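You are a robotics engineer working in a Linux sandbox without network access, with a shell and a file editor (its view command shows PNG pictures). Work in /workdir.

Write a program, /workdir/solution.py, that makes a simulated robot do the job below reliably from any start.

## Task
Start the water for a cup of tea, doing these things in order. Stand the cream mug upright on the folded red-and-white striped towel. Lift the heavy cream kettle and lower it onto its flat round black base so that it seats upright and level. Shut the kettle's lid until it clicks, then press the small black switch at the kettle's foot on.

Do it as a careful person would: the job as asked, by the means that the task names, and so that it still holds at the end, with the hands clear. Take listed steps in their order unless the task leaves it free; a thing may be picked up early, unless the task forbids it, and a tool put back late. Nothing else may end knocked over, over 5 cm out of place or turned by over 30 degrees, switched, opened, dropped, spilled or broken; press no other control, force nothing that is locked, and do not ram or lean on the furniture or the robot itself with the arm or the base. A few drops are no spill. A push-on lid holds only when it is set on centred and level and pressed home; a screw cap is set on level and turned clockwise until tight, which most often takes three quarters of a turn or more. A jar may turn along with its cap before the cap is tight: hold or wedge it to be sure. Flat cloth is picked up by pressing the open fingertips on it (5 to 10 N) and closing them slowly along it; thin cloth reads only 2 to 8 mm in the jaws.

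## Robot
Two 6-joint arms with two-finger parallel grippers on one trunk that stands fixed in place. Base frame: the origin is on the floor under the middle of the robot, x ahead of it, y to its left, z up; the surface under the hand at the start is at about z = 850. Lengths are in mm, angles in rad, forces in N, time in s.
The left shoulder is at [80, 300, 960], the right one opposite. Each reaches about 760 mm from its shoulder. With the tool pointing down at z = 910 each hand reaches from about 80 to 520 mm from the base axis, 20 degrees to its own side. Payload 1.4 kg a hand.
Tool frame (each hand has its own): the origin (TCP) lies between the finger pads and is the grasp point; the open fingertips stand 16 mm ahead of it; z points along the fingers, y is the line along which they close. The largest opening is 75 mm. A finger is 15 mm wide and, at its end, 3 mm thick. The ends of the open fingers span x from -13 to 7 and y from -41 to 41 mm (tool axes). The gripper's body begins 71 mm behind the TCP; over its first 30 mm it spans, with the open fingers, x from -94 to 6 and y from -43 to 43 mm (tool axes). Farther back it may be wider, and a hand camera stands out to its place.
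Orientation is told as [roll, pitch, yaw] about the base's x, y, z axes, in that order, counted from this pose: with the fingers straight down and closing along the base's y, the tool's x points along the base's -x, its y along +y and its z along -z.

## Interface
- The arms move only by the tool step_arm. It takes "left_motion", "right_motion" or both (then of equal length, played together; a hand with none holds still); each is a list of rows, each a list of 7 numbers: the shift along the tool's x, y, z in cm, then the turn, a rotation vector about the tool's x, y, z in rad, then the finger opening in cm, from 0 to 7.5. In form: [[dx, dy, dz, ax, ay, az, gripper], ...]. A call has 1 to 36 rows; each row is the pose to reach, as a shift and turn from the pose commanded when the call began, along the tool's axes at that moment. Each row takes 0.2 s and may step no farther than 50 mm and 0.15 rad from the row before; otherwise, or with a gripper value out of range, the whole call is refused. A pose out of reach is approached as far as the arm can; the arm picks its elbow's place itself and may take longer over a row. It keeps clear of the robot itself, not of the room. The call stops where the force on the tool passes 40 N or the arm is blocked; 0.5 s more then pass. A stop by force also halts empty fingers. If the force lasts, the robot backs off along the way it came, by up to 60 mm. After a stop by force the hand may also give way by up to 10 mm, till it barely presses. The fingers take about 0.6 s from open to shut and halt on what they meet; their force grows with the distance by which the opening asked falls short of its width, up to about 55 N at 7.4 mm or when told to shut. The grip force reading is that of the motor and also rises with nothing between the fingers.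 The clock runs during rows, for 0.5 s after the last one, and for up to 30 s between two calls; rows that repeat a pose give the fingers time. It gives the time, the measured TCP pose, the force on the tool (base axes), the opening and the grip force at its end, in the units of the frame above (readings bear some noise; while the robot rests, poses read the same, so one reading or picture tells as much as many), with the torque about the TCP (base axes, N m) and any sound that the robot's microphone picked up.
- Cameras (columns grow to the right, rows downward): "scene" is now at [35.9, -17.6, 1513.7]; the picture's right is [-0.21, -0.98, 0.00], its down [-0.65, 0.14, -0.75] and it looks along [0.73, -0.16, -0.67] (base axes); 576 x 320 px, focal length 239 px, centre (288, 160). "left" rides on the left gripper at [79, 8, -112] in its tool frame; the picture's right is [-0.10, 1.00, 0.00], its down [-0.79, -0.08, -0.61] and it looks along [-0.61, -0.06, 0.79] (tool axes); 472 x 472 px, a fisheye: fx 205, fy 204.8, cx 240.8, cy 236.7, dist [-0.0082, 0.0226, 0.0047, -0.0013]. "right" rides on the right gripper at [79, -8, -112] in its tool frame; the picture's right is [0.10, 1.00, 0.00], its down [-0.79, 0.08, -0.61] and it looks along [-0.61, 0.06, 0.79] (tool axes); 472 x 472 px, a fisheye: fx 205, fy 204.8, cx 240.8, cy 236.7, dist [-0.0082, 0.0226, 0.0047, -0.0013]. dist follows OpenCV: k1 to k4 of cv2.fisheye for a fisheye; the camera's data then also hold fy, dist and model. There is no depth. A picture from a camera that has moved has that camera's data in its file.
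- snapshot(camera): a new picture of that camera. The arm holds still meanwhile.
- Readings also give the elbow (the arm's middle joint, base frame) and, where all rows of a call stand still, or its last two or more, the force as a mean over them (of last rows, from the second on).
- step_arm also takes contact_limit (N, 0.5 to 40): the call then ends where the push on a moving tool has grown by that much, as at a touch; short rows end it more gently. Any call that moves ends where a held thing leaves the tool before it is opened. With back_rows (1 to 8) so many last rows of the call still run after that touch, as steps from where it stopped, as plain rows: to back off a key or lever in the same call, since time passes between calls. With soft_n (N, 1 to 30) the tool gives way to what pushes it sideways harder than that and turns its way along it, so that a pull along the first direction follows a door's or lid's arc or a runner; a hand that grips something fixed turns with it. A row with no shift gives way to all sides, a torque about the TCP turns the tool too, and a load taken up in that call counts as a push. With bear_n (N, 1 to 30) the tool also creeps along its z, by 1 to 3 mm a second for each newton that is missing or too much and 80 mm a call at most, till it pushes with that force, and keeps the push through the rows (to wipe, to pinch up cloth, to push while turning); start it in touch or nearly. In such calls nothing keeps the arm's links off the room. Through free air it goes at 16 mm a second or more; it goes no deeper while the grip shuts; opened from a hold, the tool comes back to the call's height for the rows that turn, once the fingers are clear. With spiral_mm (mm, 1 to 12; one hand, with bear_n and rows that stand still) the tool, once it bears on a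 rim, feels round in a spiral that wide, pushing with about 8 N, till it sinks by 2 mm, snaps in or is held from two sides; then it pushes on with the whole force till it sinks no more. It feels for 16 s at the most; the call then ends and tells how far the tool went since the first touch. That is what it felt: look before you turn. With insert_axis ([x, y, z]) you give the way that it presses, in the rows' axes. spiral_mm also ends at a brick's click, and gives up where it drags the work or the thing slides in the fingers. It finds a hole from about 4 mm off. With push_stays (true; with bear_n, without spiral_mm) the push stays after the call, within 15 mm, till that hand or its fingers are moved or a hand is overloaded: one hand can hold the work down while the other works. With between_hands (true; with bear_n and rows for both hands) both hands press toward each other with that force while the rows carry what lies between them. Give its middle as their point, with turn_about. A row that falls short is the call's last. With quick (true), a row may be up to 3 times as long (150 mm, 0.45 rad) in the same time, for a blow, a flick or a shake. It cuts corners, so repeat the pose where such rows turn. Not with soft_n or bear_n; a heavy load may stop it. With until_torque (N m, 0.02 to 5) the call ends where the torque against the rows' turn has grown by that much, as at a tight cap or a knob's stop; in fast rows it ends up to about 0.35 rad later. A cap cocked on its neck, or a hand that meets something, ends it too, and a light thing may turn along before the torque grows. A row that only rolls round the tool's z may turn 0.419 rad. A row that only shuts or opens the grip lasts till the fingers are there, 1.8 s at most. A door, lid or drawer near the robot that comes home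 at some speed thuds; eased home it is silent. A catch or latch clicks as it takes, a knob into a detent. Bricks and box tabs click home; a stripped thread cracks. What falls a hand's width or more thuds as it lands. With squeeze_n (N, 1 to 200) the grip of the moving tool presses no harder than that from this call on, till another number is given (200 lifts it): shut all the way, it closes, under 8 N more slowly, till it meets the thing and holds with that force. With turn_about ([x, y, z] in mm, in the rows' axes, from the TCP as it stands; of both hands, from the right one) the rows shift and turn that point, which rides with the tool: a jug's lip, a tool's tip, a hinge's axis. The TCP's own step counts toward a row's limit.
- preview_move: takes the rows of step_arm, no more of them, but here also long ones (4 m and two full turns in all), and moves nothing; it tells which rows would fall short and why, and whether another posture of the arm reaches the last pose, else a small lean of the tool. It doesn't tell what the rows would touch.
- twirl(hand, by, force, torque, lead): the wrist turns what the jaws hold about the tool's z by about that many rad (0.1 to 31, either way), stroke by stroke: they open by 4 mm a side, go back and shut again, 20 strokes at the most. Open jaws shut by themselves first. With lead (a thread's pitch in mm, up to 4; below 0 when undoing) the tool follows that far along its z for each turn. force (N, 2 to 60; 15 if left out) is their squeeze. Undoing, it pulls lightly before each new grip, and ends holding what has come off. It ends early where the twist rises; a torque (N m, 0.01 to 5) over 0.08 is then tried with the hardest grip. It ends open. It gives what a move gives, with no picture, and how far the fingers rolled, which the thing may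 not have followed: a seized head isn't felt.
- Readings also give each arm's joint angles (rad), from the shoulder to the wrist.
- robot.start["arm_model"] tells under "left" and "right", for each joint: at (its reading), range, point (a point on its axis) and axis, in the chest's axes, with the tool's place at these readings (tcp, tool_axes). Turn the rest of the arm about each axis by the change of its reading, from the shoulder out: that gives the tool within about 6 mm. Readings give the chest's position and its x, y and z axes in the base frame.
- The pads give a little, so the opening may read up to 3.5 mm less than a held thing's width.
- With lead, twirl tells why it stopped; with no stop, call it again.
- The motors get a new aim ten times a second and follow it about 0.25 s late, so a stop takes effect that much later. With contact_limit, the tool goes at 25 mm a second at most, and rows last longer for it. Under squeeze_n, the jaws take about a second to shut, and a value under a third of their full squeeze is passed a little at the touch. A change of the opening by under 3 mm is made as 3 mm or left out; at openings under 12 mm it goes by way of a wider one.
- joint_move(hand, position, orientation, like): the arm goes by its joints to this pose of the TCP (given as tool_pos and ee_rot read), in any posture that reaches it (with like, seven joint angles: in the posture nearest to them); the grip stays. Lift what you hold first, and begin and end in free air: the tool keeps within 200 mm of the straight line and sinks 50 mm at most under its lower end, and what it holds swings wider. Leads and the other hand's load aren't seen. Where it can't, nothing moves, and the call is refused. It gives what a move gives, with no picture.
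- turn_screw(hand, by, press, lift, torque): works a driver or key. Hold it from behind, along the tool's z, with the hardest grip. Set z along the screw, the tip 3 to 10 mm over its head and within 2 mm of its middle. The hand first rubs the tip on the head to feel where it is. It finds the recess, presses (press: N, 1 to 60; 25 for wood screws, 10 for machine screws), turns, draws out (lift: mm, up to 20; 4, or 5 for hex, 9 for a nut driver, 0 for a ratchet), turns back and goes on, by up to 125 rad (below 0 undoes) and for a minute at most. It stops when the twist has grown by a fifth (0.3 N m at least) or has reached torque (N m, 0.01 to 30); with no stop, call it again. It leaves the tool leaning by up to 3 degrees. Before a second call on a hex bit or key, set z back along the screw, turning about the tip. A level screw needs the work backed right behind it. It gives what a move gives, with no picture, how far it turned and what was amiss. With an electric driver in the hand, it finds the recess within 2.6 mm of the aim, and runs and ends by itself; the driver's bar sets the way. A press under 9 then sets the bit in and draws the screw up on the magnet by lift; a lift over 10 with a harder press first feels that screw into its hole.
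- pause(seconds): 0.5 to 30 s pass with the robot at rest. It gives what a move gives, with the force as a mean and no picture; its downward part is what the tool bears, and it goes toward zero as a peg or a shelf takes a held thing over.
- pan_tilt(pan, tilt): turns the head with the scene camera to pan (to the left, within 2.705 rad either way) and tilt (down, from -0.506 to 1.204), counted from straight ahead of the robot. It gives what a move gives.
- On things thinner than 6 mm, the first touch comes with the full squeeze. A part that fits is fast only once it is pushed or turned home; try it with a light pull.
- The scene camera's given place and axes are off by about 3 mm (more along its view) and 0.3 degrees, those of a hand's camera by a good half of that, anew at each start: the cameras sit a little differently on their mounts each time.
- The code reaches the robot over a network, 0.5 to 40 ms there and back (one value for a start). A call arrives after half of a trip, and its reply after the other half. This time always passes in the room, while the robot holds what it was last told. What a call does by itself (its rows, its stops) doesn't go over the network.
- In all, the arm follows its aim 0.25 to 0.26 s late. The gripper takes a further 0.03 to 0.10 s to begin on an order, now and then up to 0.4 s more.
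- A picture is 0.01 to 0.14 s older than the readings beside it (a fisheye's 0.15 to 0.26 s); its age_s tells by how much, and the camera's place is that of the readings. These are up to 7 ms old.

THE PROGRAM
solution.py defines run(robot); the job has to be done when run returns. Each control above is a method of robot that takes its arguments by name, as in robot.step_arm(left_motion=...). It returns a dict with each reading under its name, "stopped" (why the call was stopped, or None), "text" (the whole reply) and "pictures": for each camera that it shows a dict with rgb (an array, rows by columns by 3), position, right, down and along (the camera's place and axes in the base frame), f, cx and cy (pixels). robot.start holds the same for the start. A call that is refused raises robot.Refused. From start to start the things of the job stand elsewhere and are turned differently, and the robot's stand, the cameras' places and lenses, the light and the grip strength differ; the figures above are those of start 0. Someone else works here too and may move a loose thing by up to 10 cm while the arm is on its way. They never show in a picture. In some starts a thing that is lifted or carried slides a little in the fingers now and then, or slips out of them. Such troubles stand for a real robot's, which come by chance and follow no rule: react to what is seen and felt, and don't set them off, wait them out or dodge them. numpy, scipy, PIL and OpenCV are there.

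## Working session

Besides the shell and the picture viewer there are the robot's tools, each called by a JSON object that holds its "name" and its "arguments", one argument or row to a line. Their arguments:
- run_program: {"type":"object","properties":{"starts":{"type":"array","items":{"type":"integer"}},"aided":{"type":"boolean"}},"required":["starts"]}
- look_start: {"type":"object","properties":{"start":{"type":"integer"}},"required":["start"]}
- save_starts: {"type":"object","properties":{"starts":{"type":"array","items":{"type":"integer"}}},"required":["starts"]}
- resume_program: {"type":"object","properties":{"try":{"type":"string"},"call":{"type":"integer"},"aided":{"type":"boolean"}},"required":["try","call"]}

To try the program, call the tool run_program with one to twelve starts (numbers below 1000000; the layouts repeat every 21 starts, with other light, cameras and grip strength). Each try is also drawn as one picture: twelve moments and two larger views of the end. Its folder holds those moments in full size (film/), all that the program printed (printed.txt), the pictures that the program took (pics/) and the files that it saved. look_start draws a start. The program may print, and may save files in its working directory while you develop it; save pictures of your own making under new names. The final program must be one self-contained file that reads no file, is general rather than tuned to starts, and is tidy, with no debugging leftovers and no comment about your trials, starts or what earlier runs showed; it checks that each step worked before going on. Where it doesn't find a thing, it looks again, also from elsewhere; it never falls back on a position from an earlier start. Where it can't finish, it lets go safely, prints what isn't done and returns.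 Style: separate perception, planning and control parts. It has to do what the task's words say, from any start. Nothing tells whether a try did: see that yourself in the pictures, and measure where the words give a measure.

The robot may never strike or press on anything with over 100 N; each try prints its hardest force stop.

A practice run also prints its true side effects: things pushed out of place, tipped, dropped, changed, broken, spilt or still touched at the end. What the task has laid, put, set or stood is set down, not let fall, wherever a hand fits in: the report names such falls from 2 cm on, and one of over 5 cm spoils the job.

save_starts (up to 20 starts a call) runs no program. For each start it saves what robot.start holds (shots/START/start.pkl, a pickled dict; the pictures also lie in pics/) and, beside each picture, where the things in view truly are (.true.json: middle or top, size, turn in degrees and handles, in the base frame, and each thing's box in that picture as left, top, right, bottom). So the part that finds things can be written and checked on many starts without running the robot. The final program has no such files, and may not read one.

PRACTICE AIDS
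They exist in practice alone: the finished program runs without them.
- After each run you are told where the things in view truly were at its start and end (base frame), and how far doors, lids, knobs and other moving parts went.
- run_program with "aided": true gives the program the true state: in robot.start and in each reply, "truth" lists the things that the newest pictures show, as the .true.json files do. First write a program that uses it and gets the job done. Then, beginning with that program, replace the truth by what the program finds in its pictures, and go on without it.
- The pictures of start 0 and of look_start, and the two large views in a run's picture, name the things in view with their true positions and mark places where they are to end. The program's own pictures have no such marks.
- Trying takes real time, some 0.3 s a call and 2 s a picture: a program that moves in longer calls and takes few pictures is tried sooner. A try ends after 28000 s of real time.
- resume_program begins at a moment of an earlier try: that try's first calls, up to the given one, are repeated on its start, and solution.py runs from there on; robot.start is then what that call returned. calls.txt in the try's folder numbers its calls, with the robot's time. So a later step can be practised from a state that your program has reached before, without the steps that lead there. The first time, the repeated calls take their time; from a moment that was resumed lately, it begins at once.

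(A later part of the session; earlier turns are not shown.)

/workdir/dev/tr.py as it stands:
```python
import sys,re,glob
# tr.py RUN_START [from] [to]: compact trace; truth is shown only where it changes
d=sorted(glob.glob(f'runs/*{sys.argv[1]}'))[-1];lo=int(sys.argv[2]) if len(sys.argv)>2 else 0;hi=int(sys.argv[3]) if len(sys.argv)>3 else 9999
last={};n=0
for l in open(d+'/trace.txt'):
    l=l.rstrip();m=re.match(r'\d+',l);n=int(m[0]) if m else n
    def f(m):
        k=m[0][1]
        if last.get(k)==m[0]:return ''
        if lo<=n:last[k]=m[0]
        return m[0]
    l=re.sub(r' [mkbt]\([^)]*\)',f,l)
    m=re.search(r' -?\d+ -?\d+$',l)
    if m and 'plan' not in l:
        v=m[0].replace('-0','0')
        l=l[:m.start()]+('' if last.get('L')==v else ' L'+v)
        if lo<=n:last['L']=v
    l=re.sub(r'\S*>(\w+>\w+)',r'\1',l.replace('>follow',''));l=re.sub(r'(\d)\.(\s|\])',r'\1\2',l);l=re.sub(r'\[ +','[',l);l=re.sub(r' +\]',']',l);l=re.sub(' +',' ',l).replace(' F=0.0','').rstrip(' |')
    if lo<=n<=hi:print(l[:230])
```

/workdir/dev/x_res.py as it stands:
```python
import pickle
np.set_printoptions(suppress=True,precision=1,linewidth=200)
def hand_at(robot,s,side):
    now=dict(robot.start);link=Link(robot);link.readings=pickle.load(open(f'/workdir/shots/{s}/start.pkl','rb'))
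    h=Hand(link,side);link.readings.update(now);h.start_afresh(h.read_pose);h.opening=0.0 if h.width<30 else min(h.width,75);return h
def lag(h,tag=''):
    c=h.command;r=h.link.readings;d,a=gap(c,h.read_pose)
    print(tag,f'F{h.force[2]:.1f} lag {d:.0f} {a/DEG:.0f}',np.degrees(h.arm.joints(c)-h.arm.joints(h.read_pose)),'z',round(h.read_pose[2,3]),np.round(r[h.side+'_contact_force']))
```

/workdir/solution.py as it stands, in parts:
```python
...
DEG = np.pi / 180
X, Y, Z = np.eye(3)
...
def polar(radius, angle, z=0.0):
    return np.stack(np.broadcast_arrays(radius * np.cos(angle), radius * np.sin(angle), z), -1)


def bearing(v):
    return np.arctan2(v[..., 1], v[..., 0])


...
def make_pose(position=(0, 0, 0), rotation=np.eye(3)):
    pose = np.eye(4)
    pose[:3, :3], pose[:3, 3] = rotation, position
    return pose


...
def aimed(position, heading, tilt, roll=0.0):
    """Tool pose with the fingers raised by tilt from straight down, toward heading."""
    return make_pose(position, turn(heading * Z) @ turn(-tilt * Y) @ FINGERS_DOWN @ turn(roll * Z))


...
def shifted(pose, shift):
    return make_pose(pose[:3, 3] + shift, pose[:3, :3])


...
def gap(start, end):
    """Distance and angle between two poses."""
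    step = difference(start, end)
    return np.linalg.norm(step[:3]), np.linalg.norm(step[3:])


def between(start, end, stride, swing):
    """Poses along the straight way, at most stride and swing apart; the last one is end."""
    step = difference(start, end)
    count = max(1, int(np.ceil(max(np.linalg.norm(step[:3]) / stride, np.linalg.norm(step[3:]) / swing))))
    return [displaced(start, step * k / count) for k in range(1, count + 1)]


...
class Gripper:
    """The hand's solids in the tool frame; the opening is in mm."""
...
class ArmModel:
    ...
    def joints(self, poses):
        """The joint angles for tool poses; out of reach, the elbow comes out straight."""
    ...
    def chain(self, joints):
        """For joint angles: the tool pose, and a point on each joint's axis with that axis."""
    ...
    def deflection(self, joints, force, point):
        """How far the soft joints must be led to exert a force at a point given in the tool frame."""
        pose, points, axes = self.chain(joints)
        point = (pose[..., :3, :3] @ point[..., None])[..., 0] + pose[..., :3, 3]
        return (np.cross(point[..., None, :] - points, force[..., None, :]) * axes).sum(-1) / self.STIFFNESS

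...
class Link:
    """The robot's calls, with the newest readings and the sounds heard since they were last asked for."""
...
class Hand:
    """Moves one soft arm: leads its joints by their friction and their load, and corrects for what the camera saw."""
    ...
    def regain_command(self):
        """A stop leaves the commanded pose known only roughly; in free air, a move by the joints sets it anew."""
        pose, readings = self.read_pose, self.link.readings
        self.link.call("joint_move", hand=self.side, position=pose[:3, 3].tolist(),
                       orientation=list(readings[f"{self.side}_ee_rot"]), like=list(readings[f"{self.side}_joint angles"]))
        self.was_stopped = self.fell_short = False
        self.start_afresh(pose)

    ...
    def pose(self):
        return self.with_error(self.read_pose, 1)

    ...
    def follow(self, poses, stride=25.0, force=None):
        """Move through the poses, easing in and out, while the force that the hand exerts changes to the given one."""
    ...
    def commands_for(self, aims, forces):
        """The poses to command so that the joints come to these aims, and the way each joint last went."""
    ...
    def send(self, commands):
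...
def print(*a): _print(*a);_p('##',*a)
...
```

```bash
cd /workdir && for s in 2 8 5 9; do echo == $s; grep -n -B1 -A1 "lag" runs/026_start$s/trace.txt | cut -c1-200 | grep -v '^--' | sed -E 's/ [mkbt]\([^)]*\)//g' | head -12; done
```

```text
== 2
58-59 104s r11 seat_kettle>lift>follow p=[ 730. -144.  942.] off=[ -3.7  -1.9 -20.5][-1.7  2.6  0.3] F=14.0 w=21.6 stopped in row 11 (right hand): the arm was blocked; the com k
59:      lag 234.0 36 [ -0.2  -9.   -5.7 -19.4   2.6  -9. ] q [15. 57. 53.  4. -8.  4.] F [-10.2, -3.3, -3.5] [-0.16, -0.65, -0.06]
60-## Trouble before the kettle sits on its base: the right arm was stopped: stopped in row 11 (right hand): the arm was blocked; the commanded pose is now the measured one.
83-82 155s r2 lift>bring>settle>follow p=[ 732. -153.  942.] off=[ -5.3  -2.6 -19.3][-2.1  3.1  0.1] F=13.8 w=21.9 stopped in row 2 (right hand): the arm was blocked; the comm k
84:      lag 231.0 36 [  0.  -10.3  -3.6 -19.5   2.5  -8.7] q [ 15.  59.  50.   7. -11.   2.] F [-8.9, -3.3, -3.8] [-0.23, -0.61, 0.03]
85-## Trouble before the kettle sits on its base: the right arm was stopped: stopped in row 2 (right hand): the arm was blocked; the commanded pose is now the measured one.
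107-104 206s r10 seat_kettle>lift>follow p=[ 746. -154.  942.] off=[ -4.4   0.3 -24.6][-2.3  3.2  0.3] F=14.0 w=21.4 stopped in row 10 (right hand): the arm was blocked; the com
108:      lag 238.0 36 [ -0.5  -9.4  -5.  -19.5   3.  -10.6] q [13. 58. 56. -5. -4.  5.] F [-9.0, -2.5, -2.8] [-0.09, -0.6, 0.21]
109-## Trouble before the kettle sits on its base: the right arm was stopped: stopped in row 10 (right hand): the arm was blocked; the commanded pose is now the measured one.
130-125 255s r10 seat_kettle>lift>follow p=[ 742. -158.  939.] off=[ -3.   -0.2 -20.9][-2.2  2.3  0.5] F=14.0 w=22.0 stopped in row 10 (right hand): the arm was blocked; the com
131:      lag 226.0 34 [ -0.4  -9.1  -5.  -17.9   3.8 -10.4] q [13. 59. 50.  5. -4.  5.] F [-10.6, -2.4, -3.3] [0.03, -0.72, 0.01]
132-## Trouble before the kettle sits on its base: the right arm was stopped: stopped in row 10 (right hand): the arm was blocked; the commanded pose is now the measured one.
== 8
63-64 106s r2 lift>bring>settle>follow p=[ 724. -105.  940.] off=[ -2.9  -0.8 -19.1][-0.4  1.2  0.1] F=14.1 w=22.1 stopped in row 2 (right hand): the arm was blocked; the comm k
64:      lag 233.0 33 [  0.2  -9.5  -6.5 -15.7   3.2  -8.5] q [16. 54. 60. -5.  1.  4.] F [14.0, 4.2, -8.0] [-0.53, -0.86, -0.22]
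65-## Trouble before the kettle sits on its base: the right arm was stopped: stopped in row 2 (right hand): the arm was blocked; the commanded pose is now the measured one.
92-91 161s r2 lift>bring>settle>follow p=[ 738. -100.  949.] off=[ -3.5  -0.7 -23.2][-2.2  2.5  0.2] F=13.5 w=20.6 stopped in row 2 (right hand): the arm was blocked; the comm k
93:      lag 233.0 32 [ -0.4  -9.8  -5.9 -16.    3.2  -9.4] q [15. 56. 59. -9.  8.  7.] F [-11.4, -4.0, -4.0] [-0.08, -0.84, -0.01]
94-## Trouble before the kettle sits on its base: the right arm was stopped: stopped in row 2 (right hand): the arm was blocked; the commanded pose is now the measured one.
118-115 212s r2 lift>bring>settle>follow p=[ 725. -106.  938.] off=[ -6.9  -2.4 -22.7][-2.3  3.4  0.5] F=13.7 w=23.0 stopped in row 2 (right hand): the arm was blocked; the comm
119:      lag 228.0 33 [ -0.2  -9.3  -5.6 -16.9   2.8  -8.5] q [16. 56. 54.  3. -1.  4.] F [-11.8, -3.5, -4.5] [-0.04, -0.72, 0.11]
120-## Trouble before the kettle sits on its base: the right arm was stopped: stopped in row 2 (right hand): the arm was blocked; the commanded pose is now the measured one.
142-137 262s r2 lift>bring>settle>follow p=[ 735. -105.  945.] off=[ -4.5  -1.8 -25.4][-2.1  3.4  0.2] F=14.0 w=22.1 stopped in row 2 (right hand): the arm was blocked; the comm
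143:      lag 222.0 32 [ -0.3  -9.5  -4.  -17.6   2.5  -9.4] q [ 16.  55.  61. -10.   1.   5.] F [-11.8, -2.5, -3.2] [0.16, -0.63, 0.12]
144-## Trouble before the kettle sits on its base: the right arm was stopped: stopped in row 2 (right hand): the arm was blocked; the commanded pose is now the measured one.
== 5
96-95 158s r11 seat_kettle>lift>follow p=[665.  67. 945.] off=[ -2.9  -3.5 -24.7][-2.9  2.6 -0.3] F=14.0 w=20.8 stopped in row 11 (right hand): the arm was blocked; the com k(61
97:      lag 248.0 37 [ -0.1  -9.2  -5.9 -20.8   2.1  -9.4] q [ 33.  54.  62. -12.  -3.   2.] F [-10.6, -7.9, -2.7] [0.16, -0.55, 0.13]
98-## Trouble before the kettle sits on its base: the right arm was stopped: stopped in row 11 (right hand): the arm was blocked; the commanded pose is now the measured one.
123-120 210s r2 lift>bring>settle>follow p=[661.  55. 941.] off=[ -2.5  -4.6 -16.7][-0.8  1.3 -0.5] F=13.6 w=21.8 stopped in row 2 (right hand): the arm was blocked; the comm k(
124:      lag 238.0 35 [  0.1  -8.5  -8.2 -16.1   2.5  -7.9] q [ 34.  54.  60.  -5. -10.  -2.] F [7.4, 5.3, -10.5] [-0.59, -0.77, -0.19]
125-## Trouble before the kettle sits on its base: the right arm was stopped: stopped in row 2 (right hand): the arm was blocked; the commanded pose is now the measured one.
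151-147 262s r10 seat_kettle>carry>follow p=[668.  41. 925.] off=[ -4.4  35.  -29.2][-2.   2.2  2.7] F=13.7 w=22.1 stopped in row 6 (right hand): the force on the tool passed  k
152:      lag 236.0 36 [ -2.9 -13.7   2.  -21.8   2.3  -9.5] q [ 32.  53.  62.  -7. -10.  -1.] F [-7.5, -5.6, -2.2] [0.3, -0.56, 0.14]
153-## Trouble before the kettle sits on its base: the right arm was stopped: stopped in row 6 (right hand): the force on the tool passed its limit at 40 N (the readings are from after the stop); the 
179-174 314s r10 seat_kettle>carry>follow p=[676.  36. 927.] off=[ -4.4  41.9 -27.1][-1.7  2.3  3.4] F=13.8 w=21.6 stopped in row 5 (right hand): the force on the tool passed  k
180:      lag 228.0 34 [ -3.3 -14.1   4.1 -22.8   2.2  -9.4] q [30. 54. 61. -7. -3.  2.] F [-9.5, -5.1, -3.3] [0.08, -0.56, 0.27]
181-## Trouble before the kettle sits on its base: the right arm was stopped: stopped in row 5 (right hand): the force on the tool passed its limit at 40 N (the readings are from after the stop); the 
== 9
147-145 239s r5 hover>bring>settle>follow p=[686.  -9. 928.] off=[  6.7  -2.3 -27.9][-2.1  2.9  0.5] F=13.8 w=21.6 stopped in row 5 (right hand): the force on the tool passed  
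148:      lag 244.0 39 [  0.7 -12.2  -0.6 -23.1   0.6  -9.8] q [ 27.  53.  62.  -5. -11.   1.] F [-10.1, -6.0, -3.3] [0.04, -0.56, 0.06]
149-## Trouble before the kettle sits on its base: the right arm was stopped: stopped in row 5 (right hand): the force on the tool passed its limit at 40 N (the readings are from after the stop); the 
175-172 292s r4 hover>bring>settle>follow p=[700.  -9. 928.] off=[  4.9   1.5 -27.6][-2.   2.7  1.4] F=13.7 w=21.4 stopped in row 4 (right hand): the force on the tool passed  
176:      lag 238.0 36 [  0.4 -12.3   0.2 -22.5   0.9  -9.7] q [25. 56. 57. -4. -2.  4.] F [-8.7, -5.1, -3.0] [0.21, -0.6, 0.1]
177-## Trouble before the kettle sits on its base: the right arm was stopped: stopped in row 4 (right hand): the force on the tool passed its limit at 40 N (the readings are from after the stop); the 
203-199 344s r11 seat_kettle>carry>follow p=[712. -15. 929.] off=[  5.   44.5 -36.7][-1.5  1.8  3.4] F=13.7 w=22.1 stopped in row 5 (right hand): the force on the tool passed  
204:      lag 228.0 33 [ -3.5 -16.4   6.7 -21.1   3.   -8.8] q [24. 58. 52. -0. -4.  3.] F [-10.4, -5.6, -2.7] [0.04, -0.66, 0.11]
205-## Trouble before the kettle sits on its base: the right arm was stopped: stopped in row 5 (right hand): the force on the tool passed its limit at 40 N (the readings are from after the stop); the 
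254-248 444s r11 seat_kettle>carry>follow p=[678. -79. 931.] off=[ -6.7  -5.5 -40.3][-3.3  5.2  0.1] F=13.8 w=21.6 stopped in row 11 (right hand): the arm was blocked; the com 
255:      lag 234.0 35 [ -0.2 -10.1  -4.6 -20.1   3.9  -9.5] q [19. 45. 74. -6.  4.  7.] F [-10.1, -4.0, -6.1] [-0.04, -0.78, -0.18]
256-## Trouble before the kettle sits on its base: the right arm was stopped: stopped in row 11 (right hand): the arm was blocked; the commanded pose is now the measured one.
```

```bash
cd /workdir && for r in 026_start1 026_start10 024_start4 024_start7 024_start6; do echo == $r; python3 dev/tr.py $r | grep -E "F=1[0-9]" | sed -E 's/ [mkbt]\([^)]*\)//g; s/ w=.*//' | cut -c1-130; done
```

```text
== 026_start1
85 149s l13 seat_kettle>lift p=[657 63 948] off=[2.2 1.3 5.9][-0.6 -0.8 0.5] F=11.2
86 152s l11 seat_kettle>lift p=[655 63 964] off=[-0.3 1 -7.2][0.8 0.4 0.1] F=14.0
87 153s l2 bring>settle p=[655 63 970] off=[-0.3 1 -0.7][0.5 -0 -0] F=13.9
91 156s l9 seat_kettle>carry p=[644 21 976] off=[0.1 2.1 0.5][0.6 -0.3 0.2] F=13.9
93 158s l9 seat_kettle>carry p=[636 -22 985] off=[0.1 1 4.5][0.2 -0.6 0.1] F=13.9
95 160s l8 seat_kettle>carry p=[629 -63 988] off=[-0.2 0.2 8.6][-0 -1.2 0.2] F=13.9
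97 163s l8 seat_kettle>carry p=[624 -101 990] off=[0.7 0.3 10][-0.2 -1.3 0.2] F=13.9
99 165s l7 seat_kettle>carry p=[621 -132 991] off=[-0 0.1 10][-0.2 -1.4 0] F=13.9
101 166s l2 bring>settle p=[622 -130 990] off=[1.2 1.6 10.4][-0.3 -1.4 0.1] F=13.9
102 167s l2 bring>settle p=[619 -132 986] off=[-1.5 -0.2 5.7][-0 -0.2 -0.1] F=13.4
103 168s l2 bring>settle p=[621 -131 982] off=[0.2 0.6 2.3][-0 -0.1 -0.1] F=13.4
107 169s l2 bring>settle p=[621 -131 976] off=[-0.2 1 0.4][0.1 0.4 0.2] F=13.4
111 172s l10 seat_kettle>set_down p=[623 -132 959] off=[0.6 -0.1 3.4][-0.1 -0.1 0.2] F=13.4
== 026_start10
114 196s r13 seat_kettle>lift p=[683 -124 951] off=[1.6 -0.1 9.4][0.3 -1.2 0.1] F=11.2
115 198s r11 seat_kettle>lift p=[684 -122 972] off=[2.3 0.6 0.6][1 -1.2 -0.4] F=14.0
116 199s r2 bring>settle p=[682 -122 970] off=[0.1 0.7 -1.2][0.6 -0.2 0] F=13.2
120 202s r11 seat_kettle>carry p=[701 -165 982] off=[-0.9 -1.1 1][0.6 -0.2 -0.2] F=13.2
122 205s r9 seat_kettle>carry p=[726 -204 985] off=[-0.6 -0.6 3.7][0.4 -0.6 -0.3] F=13.2
124 208s r9 seat_kettle>carry p=[753 -244 984] off=[-0.9 -1.2 2.9][0.4 -0.4 -0.4] F=13.2
126 210s r9 seat_kettle>carry p=[778 -284 985] off=[-0.8 -2 4][0.5 -0.5 -0.5] F=13.2
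128 211s r3 bring>settle p=[777 -282 979] off=[1.5 0.4 -1][0.6 -0.3 -0.2] F=13.2
132 213s r3 bring>settle p=[776 -283 974] off=[0.2 -2.5 -1.7][0.5 0 -0.7] F=13.2
133 214s r2 bring>settle p=[775 -280 974] off=[-0.6 0.4 -1.5][0 0.5 -0.1] F=13.1
137 217s r10 seat_kettle>set_down p=[778 -282 963] off=[0.9 -1.5 7.8][-0.2 -0.8 -0.2] F=13.1
== 024_start4
51 86s l13 seat_kettle>lift p=[708 96 946] off=[3.6 7.6 4.7][0.1 -0.6 0.7] F=11.2
52 88s l10 seat_kettle>lift p=[706 94 959] off=[2.2 6.1 -8.4][1 0.6 0.4] F=14.0
53 89s l2 bring>settle p=[704 93 962] off=[0.3 5.8 -5.7][0.9 0.6 0.1] F=13.8
54 90s l2 bring>settle p=[704 90 965] off=[-0.1 3 -3][0.8 0.5 0.1] F=13.6
58 93s l10 bring>settle p=[680 88 962] off=[2.1 6.8 0.9][0.3 -0 1.1] F=13.6
59 94s l2 bring>settle p=[677 83 961] off=[-0.4 2 -0.1][0.1 0.1 -0] F=13.6
66 100s l26 hover>carry p=[582 -175 987] off=[2 0.5 8.5][-0.8 -1.4 0.2] F=13.6
67 101s l2 bring>settle p=[581 -174 987] off=[1.7 1.4 8.2][-0.7 -1.1 0.1] F=13.6
68 102s l2 bring>settle p=[581 -174 982] off=[1.2 1 3][-0.2 -0.5 0.3] F=13.1
72 104s l4 bring>settle p=[580 -176 973] off=[-0.5 0.5 -0.7][0.1 0.2 -0.1] F=13.1
76 107s l10 seat_kettle>set_down p=[580 -176 958] off=[0.1 -0.9 4.3][-0.3 -0.6 -0.2] F=13.1
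== 024_start7
100 177s r13 seat_kettle>lift p=[711 -196 943] off=[1.6 0.8 7.5][0 -0.9 0.1] F=11.2
101 179s r11 seat_kettle>lift p=[712 -197 956] off=[2.8 -0.3 -7][0.7 -0 -0.5] F=14.0
102 180s r2 bring>settle p=[709 -198 965] off=[0.6 -0.7 2.1][0.6 -0.1 -0.5] F=13.6
109 188s r31 hover>carry p=[599 -531 976] off=[-0.8 -0.5 2.1][0.6 -0.1 -0.2] F=13.6
110 189s r2 bring>settle p=[600 -529 975] off=[0 1.6 1.2][0.6 -0.1 -0.1] F=13.6
114 190s r3 bring>settle p=[602 -530 974] off=[1.3 0.4 5.2][0.6 -0.2 -0.4] F=13.6
115 192s r2 bring>settle p=[601 -529 970] off=[0.4 0.8 0.6][0.2 -0.1 -0.1] F=13.8
119 194s r9 seat_kettle>set_down p=[600 -529 952] off=[-0.4 0.6 2.1][0.5 -0.2 -0] F=13.8
== 024_start6
47 88s r13 seat_kettle>lift p=[661 -190 939] off=[1.4 2.6 4.6][0.3 -0.7 0.4] F=11.2
48 90s r11 seat_kettle>lift p=[657 -192 954] off=[-2.1 1 -8.5][0.3 1.1 0.3] F=14.0
49 91s r2 bring>settle p=[659 -191 961] off=[-0.5 1.5 -1.7][0.4 0.2 0.2] F=14.1
56 99s r31 hover>carry p=[614 -539 978] off=[-0.8 1.5 5.8][0.5 -0.4 0.2] F=14.1
57 100s r2 bring>settle p=[615 -540 978] off=[0.2 0.5 5.9][0.3 -0.5 0.1] F=14.1
58 101s r2 bring>settle p=[615 -540 973] off=[-0.7 0.6 0.5][0.2 -0.1 0.1] F=14.0
62 103s r4 bring>settle p=[615 -539 965] off=[-0.4 1 -2.3][0.7 0.4 0.1] F=14.0
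63 104s r2 bring>settle p=[615 -539 965] off=[-0.3 0.5 -2.5][0.3 0.2 -0.2] F=14.1
64 105s r2 bring>settle p=[616 -539 967] off=[0.7 1 -0.1][0.1 -0.1 0.2] F=14.1
68 108s r9 seat_kettle>set_down p=[614 -541 951] off=[-0.6 -0.6 2.7][0 -0.3 -0.1] F=14.1
```

```bash
cd /workdir && for r in 026_start8 026_start2; do echo == $r; python3 dev/tr.py $r | grep -E "F=1[0-9]|lag" | sed -E 's/ [mbt]\([^)]*\)//g; s/ w=[0-9.]*//; s/stopped in.*the com/BLK/; s/ F \[.*//' | cut -c1-150 | head -32; done; for r in 027 028 029 030 031 032; do echo == $r; cat runs/${r}_*/printed.txt | cut -c1-150 | tail -22; done
```

```text
== 026_start8
62 102s r13 seat_kettle>lift p=[729 -102 939] off=[1.2 1.8 7.4][-0.2 -0.7 0.4] F=11.2 k(688,11,850 y-73 t0)
63 104s r10 seat_kettle>lift p=[729 -104 947] off=[1.8 -0.2 -12.1][0.4 1.2 -0.3] F=14.0 k(688,10,851 y-74 t2)
64 106s r2 bring>settle p=[724 -105 940] off=[-2.9 -0.8 -19.1][-0.4 1.2 0.1] F=14.1 BLKm k(684,8,849 y-73 t1)
 lag 233.0 33 [0.2 -9.5 -6.5 -15.7 3.2 -8.5] q [16 54 60 -5 1 4]
88 156s r13 seat_kettle>lift p=[743 -99 952] off=[0.6 0.2 6.8][0.5 -0.9 0.1] F=11.2 k(683,8,850 y-69 t0)
89 158s r10 seat_kettle>lift p=[743 -99 961] off=[0.7 0.7 -10.9][0.6 0.5 -0.2] F=14.0 k(683,8,855 y-69 t2)
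90 159s r2 bring>settle p=[742 -99 960] off=[-0.4 0.9 -12.2][0.3 1.1 -0.1] F=13.5 k(683,9,852 y-70 t2)
91 161s r2 bring>settle p=[738 -100 949] off=[-3.5 -0.7 -23.2][-2.2 2.5 0.2] F=13.5 BLKm k(680,8,849 y-70 t3)
 lag 233.0 32 [-0.4 -9.8 -5.9 -16 3.2 -9.4] q [15 56 59 -9 8 7]
111 206s r13 seat_kettle>lift p=[733 -101 942] off=[0.8 2.5 7.2][0.3 -0.9 0.2] F=11.2
112 209s r10 seat_kettle>lift p=[732 -103 956] off=[0.5 0.5 -4.9][0.6 0.5 -0.2] F=14.0 k(683,6,861 y-65 t1)
113 210s r2 bring>settle p=[732 -103 955] off=[0.3 0 -5.9][0.3 0.6 -0.2] F=13.9 k(681,5,860 y-64 t0)
114 210s r2 bring>settle p=[730 -104 949] off=[-1.5 -0.5 -12.5][0.2 1.1 -0.1] F=13.8 k(680,5,853 y-64 t1)
115 212s r2 bring>settle p=[725 -106 938] off=[-6.9 -2.4 -22.7][-2.3 3.4 0.5] F=13.7 BLKm k(679,5,850 y-66 t1)
 lag 228.0 33 [-0.2 -9.3 -5.6 -16.9 2.8 -8.5] q [16 56 54 3 -1 4]
135 258s r13 seat_kettle>lift p=[741 -99 951] off=[0.8 2.9 7.8][0.4 -1 0.3] F=11.2 k(680,5,850 y-63 t0)
136 260s r10 seat_kettle>lift p=[740 -101 956] off=[0.6 1.7 -13.7][0.3 1.1 -0] F=14.0 k(680,4,850 y-64 t2)
137 262s r2 bring>settle p=[735 -105 945] off=[-4.5 -1.8 -25.4][-2.1 3.4 0.2] F=14.0 BLKm k(676,3,850 y-64 t0)
 lag 222.0 32 [-0.3 -9.5 -4 -17.6 2.5 -9.4] q [16 55 61 -10 1 5]
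160 311s r13 seat_kettle>lift p=[739 -101 941] off=[1.4 1.2 7.2][0.5 -1.1 0.1] F=11.2 k(679,3,850 y-60 t0)
161 314s r11 seat_kettle>lift p=[737 -102 947] off=[0.3 0.5 -13.4][0.6 1.2 -0.4] F=14.0 k(678,4,853 y-61 t1)
162 315s r2 bring>settle p=[733 -104 937] off=[-3.3 -1.3 -23.8][-1.8 2.6 0.1] F=13.9 BLKm k(676,4,850 y-61 t1)
 lag 223.0 31 [-0.2 -9.8 -4.8 -16 3.8 -8.8] q [15 58 52 2 3 6]
184 363s r13 seat_kettle>lift p=[747 -94 948] off=[0.6 2.3 6.4][0.3 -0.9 0.3] F=11.2 k(676,1,850 y-57 t0)
185 366s r11 seat_kettle>lift p=[748 -95 965] off=[2.2 0.5 -5.1][0.4 0.5 -0.5] F=14.0 k(679,2,862 y-58 t1)
186 367s r2 bring>settle p=[748 -95 962] off=[1.9 0.1 -8.1][0.2 0.5 -0.5] F=14.1 k(678,2,859 y-58 t1)
187 368s r2 bring>settle p=[746 -94 958] off=[-0.6 1 -13][-0.1 1.3 0.1] F=14.1 k(676,2,852 y-58 t2)
188 369s r2 bring>settle p=[742 -98 945] off=[-4.2 -2.7 -25.6][-2 3.4 0] F=14.4 BLKm k(675,0,850 y-59 t1)
 lag 231.0 32 [0 -10.5 -3.5 -17.9 2.8 -8.8] q [15 58 53 -5 8 8]
208 415s r13 seat_kettle>lift p=[749 -97 947] off=[0.7 2.1 6.2][0.3 -0.8 0.6] F=11.2
209 418s r11 seat_kettle>lift p=[748 -98 957] off=[0 0.1 -12.4][0.2 1.2 -0.4] F=14.0 k(677,-2,854 y-57 t2)
210 419s r2 bring>settle p=[749 -97 961] off=[0.5 0.7 -9.3][0.2 0.9 -0.3] F=14.0 k(677,-2,857 y-57 t2)
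== 026_start2
58 100s r13 seat_kettle>lift p=[736 -137 942] off=[1.4 4.7 6.6][0.4 -1.1 0.7] F=11.2
59 104s r11 seat_kettle>lift p=[730 -144 942] off=[-3.7 -1.9 -20.5][-1.7 2.6 0.3] F=14.0 BLK k(726,-26,849 y-92 t2)
 lag 234.0 36 [-0.2 -9 -5.7 -19.4 2.6 -9] q [15 57 53 4 -8 4]
79 150s r13 seat_kettle>lift p=[740 -146 941] off=[1.8 3.4 6.4][0.1 -1 0.5] F=11.2
80 153s r11 seat_kettle>lift p=[740 -149 954] off=[2.1 0.9 -7.5][0.5 0.3 -0.1] F=14.0 k(725,-33,858 y-87 t2)
81 154s r2 bring>settle p=[739 -149 953] off=[1 0.6 -8.5][0.5 0.5 0] F=13.9 k(724,-33,857 y-87 t2)
82 155s r2 bring>settle p=[732 -153 942] off=[-5.3 -2.6 -19.3][-2.1 3.1 0.1] F=13.8 BLKm k(722,-35,849 y-88 t3)
 lag 231.0 36 [0 -10.3 -3.6 -19.5 2.5 -8.7] q [15 59 50 7 -11 2]
103 203s r13 seat_kettle>lift p=[752 -150 948] off=[1.5 3.5 6.3][0.4 -1.4 0.4] F=11.2
104 206s r10 seat_kettle>lift p=[746 -154 942] off=[-4.4 0.3 -24.6][-2.3 3.2 0.3] F=14.0 BLK k(716,-38,850 y-82 t0)
 lag 238.0 36 [-0.5 -9.4 -5 -19.5 3 -10.6] q [13 58 56 -5 -4 5]
124 252s r13 seat_kettle>lift p=[746 -153 941] off=[1.4 3.3 6.7][0.3 -0.9 0.4] F=11.2 k(716,-38,850 y-81 t1)
125 255s r10 seat_kettle>lift p=[742 -158 939] off=[-3 -0.2 -20.9][-2.2 2.3 0.5] F=14.0 BLK k(713,-40,849 y-81 t2)
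 lag 226.0 34 [-0.4 -9.1 -5 -17.9 3.8 -10.4] q [13 59 50 5 -4 5]
145 302s r13 seat_kettle>lift p=[761 -153 947] off=[1.3 3 6.4][0.1 -1 0.7] F=11.2 k(712,-43,850 y-76 t0)
146 305s r11 seat_kettle>lift p=[760 -154 954] off=[0.6 1.5 -16][0.4 1.1 0.3] F=14.0 k(712,-44,851 y-76 t2)
147 306s r2 bring>settle p=[755 -158 944] off=[-3.8 -2.1 -25.6][-1.6 3.3 0.1] F=13.9 BLKm k(712,-45,849 y-77 t1)
 lag 228.0 32 [0.2 -10.2 -3.7 -17.6 2.2 -8.8] q [11 60 51 -3 6 8]
168 354s r13 seat_kettle>lift p=[758 -160 947] off=[1.8 3.3 5.9][-0.1 -1.3 0.6] F=11.2 k(712,-48,849 y-75 t0)
169 357s r11 seat_kettle>lift p=[751 -164 943] off=[-3.6 -2.8 -27.5][-1.9 3.8 0.3] F=14.0 BLK k(708,-50,850 y-76 t0)
 lag 235.0 34 [0.2 -9.8 -4.3 -19.3 2.4 -9.5] q [10 59 54 -4 4 7]
190 405s r13 seat_kettle>lift p=[750 -164 940] off=[1.3 2.8 6.5][-0 -0.8 0.5] F=11.2 k(708,-51,850 y-75 t0)
191 407s r10 seat_kettle>lift p=[749 -168 944] off=[-0 1.1 -14.6][0 1.2 0] F=14.0 k(707,-52,850 y-75 t2)
192 409s r2 bring>settle p=[745 -170 938] off=[-3.8 -1.6 -20.1][-2.6 2.3 0.4] F=14.1 BLKm k(704,-53,850 y-75 t2)
 lag 221.0 31 [-0.4 -9.9 -4.2 -16.5 4.7 -10.5] q [10 60 48 6 4 7]
212 456s r13 seat_kettle>lift p=[759 -165 946] off=[1.6 2.1 4.9][0.2 -0.8 0.3] F=11.2 k(702,-56,850 y-68 t0)
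213 459s r11 seat_kettle>lift p=[757 -165 953] off=[0.4 2 -15.7][-0.1 1.1 0.2] F=14.0 k(702,-57,851 y-68 t2)
214 460s r2 bring>settle p=[757 -167 953] off=[-0 -0.3 -16][-0.1 1.1 -0] F=14.1 k(703,-57,851 y-69 t2)
215 461s r2 bring>settle p=[752 -171 944] off=[-5.4 -3.9 -25][-2.2 4 -0] F=14.1 BLKm k(699,-59,850 y-69 t1)
 lag 240.0 34 [-0.1 -10.5 -4.5 -18.1 2.6 -9.3] q [11 58 54 -2 -0 6]
== 027
 F11.0 lag 150 24 [  0.1  -5.4  -3.3 -13.8   1.9  -5.1] z 934 [ -9.  -2. -12.]
 F12.0 lag 156 24 [  0.3  -5.8  -3.5 -13.9   1.8  -5. ] z 934 [ 5.  2. -8.]
 F12.4 lag 166 26 [  0.4  -5.4  -4.9 -14.4   1.9  -5.1] z 934 [ -2.   0. -10.]
 F12.8 lag 171 27 [  0.3  -5.7  -4.7 -15.2   2.   -5.4] z 934 [-10.  -2. -12.]
 F13.2 lag 165 26 [  0.3  -5.8  -3.8 -15.4   2.1  -5.5] z 934 [ -4.  -1. -10.]
 F13.6 lag 170 27 [  0.4  -5.9  -4.  -15.8   2.2  -5.6] z 934 [10.  4. -9.]
 F14.0 lag 176 28 [  0.4  -6.1  -4.2 -16.2   2.4  -5.7] z 934 [  4.   2. -10.]
 F14.4 lag 193 30 [  0.4  -6.4  -5.3 -17.    2.5  -5.9] z 935 [  2.   0. -13.]
 F14.8 lag 188 30 [  0.4  -6.6  -4.2 -17.5   3.   -6.1] z 934 [  1.   0. -12.]
 F15.2 lag 193 30 [  0.5  -6.7  -4.5 -17.8   3.   -6.2] z 934 [  1.   1. -13.]
 F15.6 lag 199 31 [  0.5  -7.   -4.3 -18.6   2.7  -5.9] z 934 [ -2.   0. -12.]
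 F16.0 lag 204 32 [  0.5  -7.1  -4.7 -18.9   2.8  -6.2] z 935 [ -2.   1. -12.]
 F16.4 lag 208 32 [  0.6  -7.2  -4.9 -19.    3.   -6.1] z 937 [ 14.   4. -12.]
 F16.8 lag 213 33 [  0.6  -7.5  -5.  -19.    3.4  -6.1] z 938 [ -3.  -0. -13.]
== 028
 stopped in row 2 (right hand): the arm was blocked; the command
-21.5 [(153, 923), (159, 922), (165, 922), (171, 922), (177, 922), (182, 921), (188, 921), (201, 918), (199, 920), (204, 920), (207, 918), (213, 918),
== 029
[850.0] F12.0 lag 168 26 [ -0.1  -6.6  -3.3 -14.8   1.8  -6.5] z 936 [ -2.  -1. -13.]
[850.0] F13.5 lag 168 27 [ -0.2  -6.   -3.9 -15.2   1.8  -7.2] z 935 [ -7.  -2. -11.]
[850.0] F14.1 lag 188 30 [ -0.2  -6.2  -5.5 -16.    1.9  -7.5] z 936 [ -5.  -0. -14.]
[850.0] F14.7 lag 196 31 [ -0.2  -6.7  -5.4 -17.    2.1  -7.8] z 936 [-16.  -4. -16.]
[850.0] F15.3 lag 192 31 [ -0.2  -6.8  -4.4 -17.6   2.2  -8. ] z 936 [  3.   1. -13.]
[850.0] F15.9 lag 201 32 [ -0.2  -7.1  -4.7 -18.3   2.4  -8.1] z 936 [ -5.   0. -15.]
[851.0] F16.5 lag 207 33 [ -0.1  -7.3  -5.  -18.5   2.3  -8.3] z 939 [  5.   2. -13.]
[858.0] F17.1 lag 218 34 [ -0.2  -7.7  -5.5 -18.8   2.5  -8.3] z 948 [ 12.   3. -14.]
[858.0] F17.7 lag 216 34 [ -0.3  -7.9  -4.8 -18.8   2.6  -8.4] z 947 [ -3.  -2. -14.]
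 stopped in row 3 (right hand): the arm was blocked; the command
== 030
[852.0] F13.8 lag 222 34 [ -0.1  -8.4  -5.6 -17.9   2.1  -7.5] z 958 [ -1.  -0. -18.]
 stopped in row 6 (right hand): the arm was blocked; the command
== 031
[40, 79, 117, 154, 191, 227, 261, 295, 295]
[850.0] F14.3 lag 204 31 [ -0.1  -7.7  -4.9 -17.1   2.3  -7.3] z 960 [ 12.   6. -14.]
 stopped in row 7 (right hand): the arm was blocked; the command
== 032
   rows [89, 108, 125, 139, 151, 158, 160, 138] [ 26.7  49.6  58.4 -19.7  -4.8  -3.6]
   rows [193, 206, 218, 229, 238, 244, 246, 217] [ 26.7  45.8  52.2 -17.   -4.3  -5.3]
[(848.0, 3)] F14.3 lag 208 31 [ -0.2  -8.   -5.6 -16.1   2.4  -6.8] z 956 [ -9.  -5. -18.]
   rows [208, 242, 229, 229, 229, 228, 228, 200] [ 26.5  44.7  55.9 -19.2  -4.3  -5.3]
210.17659225288574 [ -1.3  -2.  -10.1] ['stops so far: 1', 'stopped in row 7 (right hand): the arm was blocked; the commanded pose is now the measured
```

```bash
cd /workdir && cat > dev/x_block.py <<'E'
def run(robot):
    h=Hand(Link(robot),'right');h.opening=0.0
    h.follow([shifted(h.pose,80*Z)])
    for x,y,tilt,f0 in((470,-300,0,20),(400,-300,55,10),(500,-300,55,10),(500,-300,35,14)):
        p=aimed((x,y,850),0,tilt*DEG)@make_pose(-Gripper.TIP);h.follow([shifted(p,60*Z)]);h.follow([p],5);h.point=Gripper.TIP;log=[]
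        try:
            for f in np.arange(f0,60,.7):
                r0=h.read_pose;c=h.commands_for(h.aimed_joints[None],-f*Z[None])[0][0]
                log.append(f"F{f:.1f} before {gap(c,r0)[0]:.0f} {gap(c,r0)[1]/DEG:.0f} {np.degrees(h.arm.joints(c)-h.arm.joints(r0))}")
                h.force=-f*Z;h.send(between(h.command,c,12,.04)+[c]);r=h.read_pose
                log[-1]+=f" after {gap(c,r)[0]:.0f} {gap(c,r)[1]/DEG:.0f} {np.degrees(h.arm.joints(c)-h.arm.joints(r))} {h.link.readings['right_contact_force']}"
        except Trouble as t: log.append(str(t)[:110])
        print(x,tilt,*log[-4:],sep='\n  ')
        h.follow([shifted(p,60*Z)],10,np.zeros(3));h.regain_command()
E
cat src/[0-5]*.py dev/x_res.py dev/x_block.py > solution.py
```

```text
(no output)
```

{"name": "run_program", "arguments": {
  "starts": [2],
  "aided": true
}}

```text
start 2: the program ran to its end; ended at 208 s after 195 calls; force stops 1, the hardest at 41 N; side effects: none; picture: runs/033_start2/film.png
truly, at the start (base frame, mm): mug middle [470.0, -107.0, 897.0], turned 81.0 degrees; folded tea towel middle [527.0, 173.0, 858.0], turned -34.0 degrees; kettle middle [723.0, -54.0, 948.0], turned -94.0 degrees; kettle base top [625.0, -341.0, 867.0], turned -7.0 degrees; kettle lid middle [722.0, -76.0, 1106.0], turned to 81.9 degrees (shut 0.0, open 82.0); kettle switch middle [625.0, -71.0, 872.0], turned to -0.0 degrees (shut 0.0, open 14.0); tasting bowl middle [475.0, 480.0, 878.0], turned -3.0 degrees; kettle base middle [625.0, -341.0, 861.0], turned -97.0 degrees; wooden spoon middle [477.0, -541.0, 858.0], turned -93.0 degrees; tasting counter fifth bay top drawer middle [581.0, 184.0, 706.0], slid to -0.0 (shut 0.0, open 336.0); tasting bowl middle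 [482.0, 620.0, 878.0], turned -3.0 degrees; rice cooker heat dial middle [801.0, 263.0, 902.0], turned to 210.0 degrees (shut 210.0, open 0.0); tasting counter sixth door middle [415.0, -402.0, 461.0], turned to 0.0 degrees (shut 0.0, open 92.0); tasting counter fifth bay middle drawer middle [573.0, 184.0, 501.0], slid to 0.0 (shut 0.0, open 336.0); saucepan middle [830.0, -419.0, 899.0], turned -93.0 degrees; saucepan lid middle [834.0, -336.0, 965.0], turned -93.0 degrees
truly, at the end (base frame, mm): mug middle [470.0, -107.0, 897.0], turned 81.0 degrees; folded tea towel middle [527.0, 173.0, 858.0], turned -34.0 degrees; kettle middle [723.0, -54.0, 948.0], turned -94.0 degrees; kettle base top [625.0, -341.0, 867.0], turned -7.0 degrees; kettle lid middle [722.0, -76.0, 1106.0], turned to 81.9 degrees (shut 0.0, open 82.0); kettle switch middle [625.0, -71.0, 872.0], turned to -0.0 degrees (shut 0.0, open 14.0); kettle base middle [625.0, -341.0, 861.0], turned -97.0 degrees; tasting bowl middle [475.0, 480.0, 878.0], turned -3.0 degrees; wooden spoon middle [477.0, -541.0, 858.0], turned -93.0 degrees; tasting counter fifth bay top drawer middle [581.0, 184.0, 706.0], slid to -0.0 (shut 0.0, open 336.0); tasting bowl middle [482.0, 620.0, 878.0], turned -3.0 degrees; saucepan lid middle [834.0, -336.0, 965.0], turned -93.0 degrees; saucepan middle [830.0, -419.0, 899.0], turned -93.0 degrees; blender speed dial middle [851.0, -140.0, 935.0], turned to 0.0 degrees (shut 0.0, open 120.0); rice cooker heat dial middle [801.0, 263.0, 902.0], turned to 210.0 degrees (shut 210.0, open 0.0); tasting counter fifth bay middle drawer middle [573.0, 184.0, 501.0], slid to 0.0 (shut 0.0, open 336.0)
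truly, parts that move: kettle lid turns from 0 (shut) to 82 (open) degrees: 81.9 at the start, 81.9 to 81.9 on the way, 81.9 at the end; kettle switch turns from 0 (shut) to 14 (open) degrees: -0 at the start, -0 to -0 on the way, -0 at the end; tasting counter fifth bay top drawer slides from 0 (shut) to 336 (open) mm: -0 at the start, -0 to -0 on the way, -0 at the end; rice cooker heat dial turns from 210 (shut) to 0 (open) degrees: 210 at the start, 210 to 210 on the way, 210 at the end; tasting counter sixth door turns from 0 (shut) to 92 (open) degrees: 0 at the start, 0 to 0 on the way, 0 at the end; tasting counter fifth bay middle drawer slides from 0 (shut) to 336 (open) mm: 0 at the start, 0 to 0 on the way, 0 at the end; blender speed dial turns from 0 (shut) to 120 (open) degrees: 0 at the start, 0 to 0 on the way, 0 at the end
470
  0
  F44.5 before 105 2 [ -0.1  10.8   5.3 -13.7  -0.4   0.4] after 104 3 [  0.   10.9   5.2 -13.5  -0.4   0.2] [-3.2, 0.7, 38.1]
  F45.2 before 105 4 [  0.3  11.1   5.3 -12.5  -0.4  -0.3] after 105 4 [  0.2  11.    5.4 -12.6  -0.5  -0.2] [-1.3, -0.9, 38.8]
  F45.9 before 108 3 [  0.2  11.2   5.5 -14.   -0.5  -0.2]
  the right arm was stopped: stopped in row 2 (right hand): the force on the tool passed its limit at 41 N (the 
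400
  55
  F57.6 before 306 67 [-0.  10.3 11.3 45.8 -0.2  0.4] after 306 67 [-0.  10.3 11.3 45.8 -0.2  0.4] [0.1, -0.3, 1.5]
  F58.3 before 310 69 [-0.  10.4 11.5 46.6 -0.2  0.4] after 310 69 [-0.  10.4 11.5 46.6 -0.2  0.4] [-0.5, -0.3, 1.0]
  F59.0 before 314 70 [-0.  10.6 11.7 47.3 -0.2  0.4] after 314 70 [-0.  10.6 11.7 47.3 -0.2  0.4] [0.0, -0.9, 1.0]
  F59.7 before 318 71 [-0.  10.8 11.9 48.  -0.2  0.4] after 318 71 [-0.  10.8 11.9 48.  -0.2  0.4] [-0.6, 0.2, 1.7]
500
  55
  F28.2 before 193 38 [ 0.2  6.7  6.4 24.9  0.4 -0.3] after 193 38 [ 0.1  6.6  6.4 24.9  0.4 -0.2] [3.4, 0.1, 22.4]
  F28.9 before 198 39 [ 0.1  6.8  6.5 25.7  0.4 -0.2] after 198 39 [ 0.   6.9  6.5 25.7  0.4 -0.2] [3.4, 0.5, 22.0]
  F29.6 before 203 40 [-0.3  7.1  6.7 26.4  0.4 -0.2]
  the right arm was stopped: stopped in row 2 (right hand): the arm was blocked (hand on something outside); the
500
  35
  F38.5 before 187 38 [ 0.2  9.6  7.7 20.8 -0.3  0.3] after 186 38 [ 0.   9.6  7.5 20.8 -0.4  0.2] [-0.7, 0.2, 29.9]
  F39.2 before 190 39 [-0.3  9.8  7.7 21.3 -0.4  0.2] after 190 39 [ 0.   9.9  7.7 21.2 -0.4  0.2] [2.9, 0.6, 31.4]
  F39.9 before 193 40 [ 0.3 10.1  7.9 21.7 -0.4  0.2]
  the right arm was stopped: stopped in row 2 (right hand): the arm was blocked (hand on something outside); the
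```

```bash
cd /workdir && python3 dev/tr.py 026_start8 55 62 | cut -c1-170; cat > dev/x_block.py <<'E'
def run(robot):
    h=hand_at(robot,8,'right');h.regain_command();p0=h.pose;A=h.arm
    tr=lambda:str([(t['foot_top_z'][0],t['tilt']) for t in h.link.readings['truth'] if t['name']=='kettle'])
    h.point=np.array((-10.,113,12));W=13.5*Z
    u=polar(1.,bearing(p0[:3,3]-h.arm.foot));h.follow([p0],force=11*Z)
    fr=np.array([0,1.6,1.1,.8,0,0])*DEG
    def go(p,n=8,relax=3):
        q0,q1=A.joints(h.read_pose),A.joints(p);d=np.sign(q1-q0)
        qs=np.linspace(q0,q1,n+1)[1:];st=A.deflection(qs,np.tile(W,(n,1)),h.point)
        cs=list(A.chain(qs+st+d*fr)[0]);rest=A.chain(q1+st[-1])[0]
        h.send(between(h.command,cs[0],30,.1)+cs[1:]+[cs[-1]]*2+between(cs[-1],rest,45,.14)+[rest]*(relax-1))
        q=A.joints(h.read_pose)
        print('step',np.degrees(q1-q0)[1:4],'miss',np.degrees(q1-q)[1:4],'peak lag',np.degrees(q1+st[-1]+d*fr-q)[1:4],round(gap(cs[-1],h.read_pose)[0]),'static',np.degrees(st[-1])[1:4],'end',round(gap(rest,h.read_pose)[0]),np.round(h.link.readings['right_contact_force']),tr())
    try:
        for dz,dr in((35,0),(60,0),(85,0),(60,0),(35,0),(60,0),(60,-25),(60,-50),(60,-75),(60,-100),(60,-75),(60,-50),(60,-25),(60,0),(30,0)):
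            go(shifted(p0,dz*Z+dr*u))
    except Trouble as t: print(t)
E
cat src/[0-5]*.py dev/x_res.py dev/x_block.py > solution.py
```

```text
55 align right True err [-1 5.6 -5][0.9 1.2 -0.8] kettle(687,16,850 y-75 t0.0) b18/18 k80/102 | m(490,273,867 y132 t0) k(688,11,850 y-75 t0) b(621,-294) t(496,279) L 82 0
56 92s r2 take_hold>settle p=[649 -125 925] off=[-2 -0.1 -7.7][-0.1 0.7 0.2] w=48.0
57 93s r2 take_hold>settle p=[651 -125 932] off=[-0 0.2 -1][-0.1 0.5 -0] w=48.0
58 96s r15 take_hold>settle p=[727 -103 934] off=[-0.8 -1.5 1.2][-0.1 0.1 -0.2] w=48.0 k(687,11,850 y-74 t0)
59 align right True err [-0.7 4.2 -6.9][1.5 0.7 -0.8] kettle(687,17,850 y-74 t0.0) k46/59
60 98s r6 take_hold>set_opening p=[728 -104 932] off=[-0.2 -0.6 0.9][-2.2 -0.2 0.5] w=22.1 k(688,10,849 y-73 t1)
61 inhand kettle(686,15,850 y-72 t0.9) slid [-1.9 -4.3 -0.1][0.8 0.2 -1.8] k39/53
62 102s r13 seat_kettle>lift p=[729 -102 939] off=[1.2 1.8 7.4][-0.2 -0.7 0.4] F=11.2 w=22.1 k(688,11,850 y-73 t0)
```

{"name": "resume_program", "arguments": {
  "try": "026_start8",
  "call": 60,
  "aided": true
}}

```text
start 8: the program ran to its end; ended at 123 s after 9 calls; force stops 1, the hardest at 40 N; side effects: kettle is still touched; picture: runs/034_start8/film.png
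truly, at the start (base frame, mm): mug middle [445.0, -119.0, 897.0], turned 88.0 degrees; folded tea towel middle [496.0, 279.0, 858.0], turned 155.0 degrees; kettle middle [696.0, -19.0, 948.0], turned -75.0 degrees; kettle base top [621.0, -294.0, 867.0], turned -93.0 degrees; kettle lid middle [702.0, -39.0, 1106.0], turned to 81.9 degrees (shut 0.0, open 82.0); kettle switch middle [609.0, -67.0, 872.0], turned to -0.0 degrees (shut 0.0, open 14.0); wooden spoon middle [487.0, -390.0, 858.0], turned -89.0 degrees; kettle base middle [621.0, -294.0, 861.0], turned 177.0 degrees; tasting counter fifth bay top drawer middle [534.0, 341.0, 706.0], slid to -0.0 (shut 0.0, open 336.0); tasting bowl middle [463.0, 529.0, 878.0], turned 1.0 degrees; tasting bowl middle [459.0, 669.0, 878.0], turned 1.0 degrees; rice cooker heat dial middle [748.0, 437.0, 902.0], turned to 210.0 degrees (shut 210.0, open 0.0); tasting counter fifth bay middle drawer middle [527.0, 341.0, 501.0], slid to 0.0 (shut 0.0, open 336.0); tasting counter sixth door middle [414.0, -256.0, 461.0], turned to 0.0 degrees (shut 0.0, open 92.0)
truly, at the end (base frame, mm): mug middle [477.0, 287.0, 914.0], turned 132.0 degrees; folded tea towel middle [496.0, 279.0, 858.0], turned 155.0 degrees; kettle middle [690.0, -21.0, 954.0], turned -74.0 degrees; kettle base top [621.0, -294.0, 867.0], turned -93.0 degrees; kettle lid middle [707.0, -34.0, 1113.0], turned to 81.8 degrees (shut 0.0, open 82.0); kettle switch middle [598.0, -73.0, 887.0], turned to 0.0 degrees (shut 0.0, open 14.0); saucepan lid middle [883.0, -257.0, 965.0], turned -89.0 degrees; kettle base middle [621.0, -294.0, 861.0], turned 177.0 degrees; saucepan middle [885.0, -341.0, 899.0], turned -89.0 degrees; blender middle [978.0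, -58.0, 925.0], turned -89.0 degrees; blender jug middle [979.0, -83.0, 1103.0], turned -89.0 degrees; tasting bowl middle [463.0, 529.0, 878.0], turned 1.0 degrees; blender lid middle [978.0, -58.0, 1212.0], turned -89.0 degrees; wooden spoon middle [487.0, -390.0, 858.0], turned -89.0 degrees; tasting bowl middle [459.0, 669.0, 878.0], turned 1.0 degrees; tasting counter fifth bay top drawer middle [534.0, 341.0, 706.0], slid to -0.0 (shut 0.0, open 336.0)
truly, parts that move: kettle lid turns from 0 (shut) to 82 (open) degrees: 81.9 at the start, 81.7 to 82 on the way, 81.8 at the end; kettle switch turns from 0 (shut) to 14 (open) degrees: -0 at the start, -0 to -0 on the way, 0 at the end; tasting counter fifth bay top drawer slides from 0 (shut) to 336 (open) mm: -0 at the start, -0 to -0 on the way, -0 at the end; rice cooker heat dial turns from 210 (shut) to 0 (open) degrees: 210 at the start, 210 to 210 on the way, 210 at the end; tasting counter fifth bay middle drawer slides from 0 (shut) to 336 (open) mm: 0 at the start, 0 to 0 on the way, 0 at the end; tasting counter sixth door turns from 0 (shut) to 92 (open) degrees: 0 at the start, 0 to 0 on the way, 0 at the end; blender speed dial turns from 0 (shut) to 120 (open) degrees: 0 at the start, 0 to 0 on the way, 0 at the end
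step [-1.3 -4.9  7.4] miss [-1.1  0.4  1.4] peak lag [ -9.4  -5.3 -15. ] 219 static [ -6.6  -4.6 -17.2] end 194 [  8.   3. -13.] [(869.0, 1)]
step [-1.4 -4.7  6.8] miss [-1.3  0.1  1.7] peak lag [ -9.5  -5.5 -14.7] 221 static [ -6.6  -4.6 -17.2] end 196 [  7.   2. -14.] [(891.0, 1)]
step [-0.6 -6.8  7.9] miss [-0.4 -0.1  1.4] peak lag [ -8.6  -5.7 -15. ] 212 static [ -6.6  -4.6 -17.2] end 188 [  1.   1. -13.] [(925.0, 1)]
step [-1.1  6.9 -4.9] miss [-1.1 -0.3  1.5] peak lag [ -9.4  -3.8 -16.5] 212 static [ -6.6  -4.6 -17.2] end 199 [  0.   0. -15.] [(889.0, 1)]
step [-0.8  4.9 -3.9] miss [-0.8 -0.7  1.5] peak lag [ -9.   -4.2 -16.5] 212 static [ -6.6  -4.6 -17.2] end 199 [ -1.   0. -15.] [(864.0, 1)]
step [-1.1 -5.9  7. ] miss [-0.9  0.4  1.4] peak lag [ -9.1  -5.3 -15. ] 215 static [ -6.6  -4.6 -17.2] end 191 [  9.   3. -12.] [(898.0, 1)]
the right arm was stopped: stopped in row 4 (right hand): the force on the tool passed its limit at 40 N (the readings are from after the stop); the commanded pose is now the measured one
```

```bash
cd /workdir && cat >> dev/x_res.py <<'E'
def torques(h):
    r=h.link.readings;pose,pts,ax=h.arm.chain(h.arm.joints(h.read_pose));F=np.array(r[h.side+'_contact_force']);T=np.array(r[h.side+'_ft_torque'])*1e3
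    return ((np.cross(pose[:3,3]-pts,F)+T)*ax).sum(-1)/1e3
E
cat > dev/x_block.py <<'E'
def run(robot):
    h=hand_at(robot,8,'right');h.regain_command();p0=h.pose;A=h.arm
    tr=lambda:str([(t['foot_top_z'][0],t['tilt']) for t in h.link.readings['truth'] if t['name']=='kettle'])
    h.point=np.array((-10.,113,12));W=13.5*Z
    h.follow([p0],force=11*Z)
    q1=A.joints(shifted(p0,45*Z));st=A.deflection(q1,W,h.point)
    try:
        for e in (0,.5,1,1.5,2,2.5,3,3.5,4,4.5,3,2,1,0,-1,-2,-3):
            qc=q1+st+np.array([0,1-e,0,2,0,0])*DEG;c=A.chain(qc)[0]
            h.send(between(h.command,c,15,.1)+[c]*2);q=A.joints(h.read_pose)
            print(e,'q',np.degrees(q)[1:4].round(2),'K*lag',((q-qc)*A.STIFFNESS/1e3)[1:4],'read',torques(h)[1:4],round(gap(c,h.read_pose)[0]),np.round(h.link.readings['right_contact_force']),tr())
    except Trouble as t: print(t)
E
cat src/[0-5]*.py dev/x_res.py dev/x_block.py > solution.py
```

```text
(no output)
```

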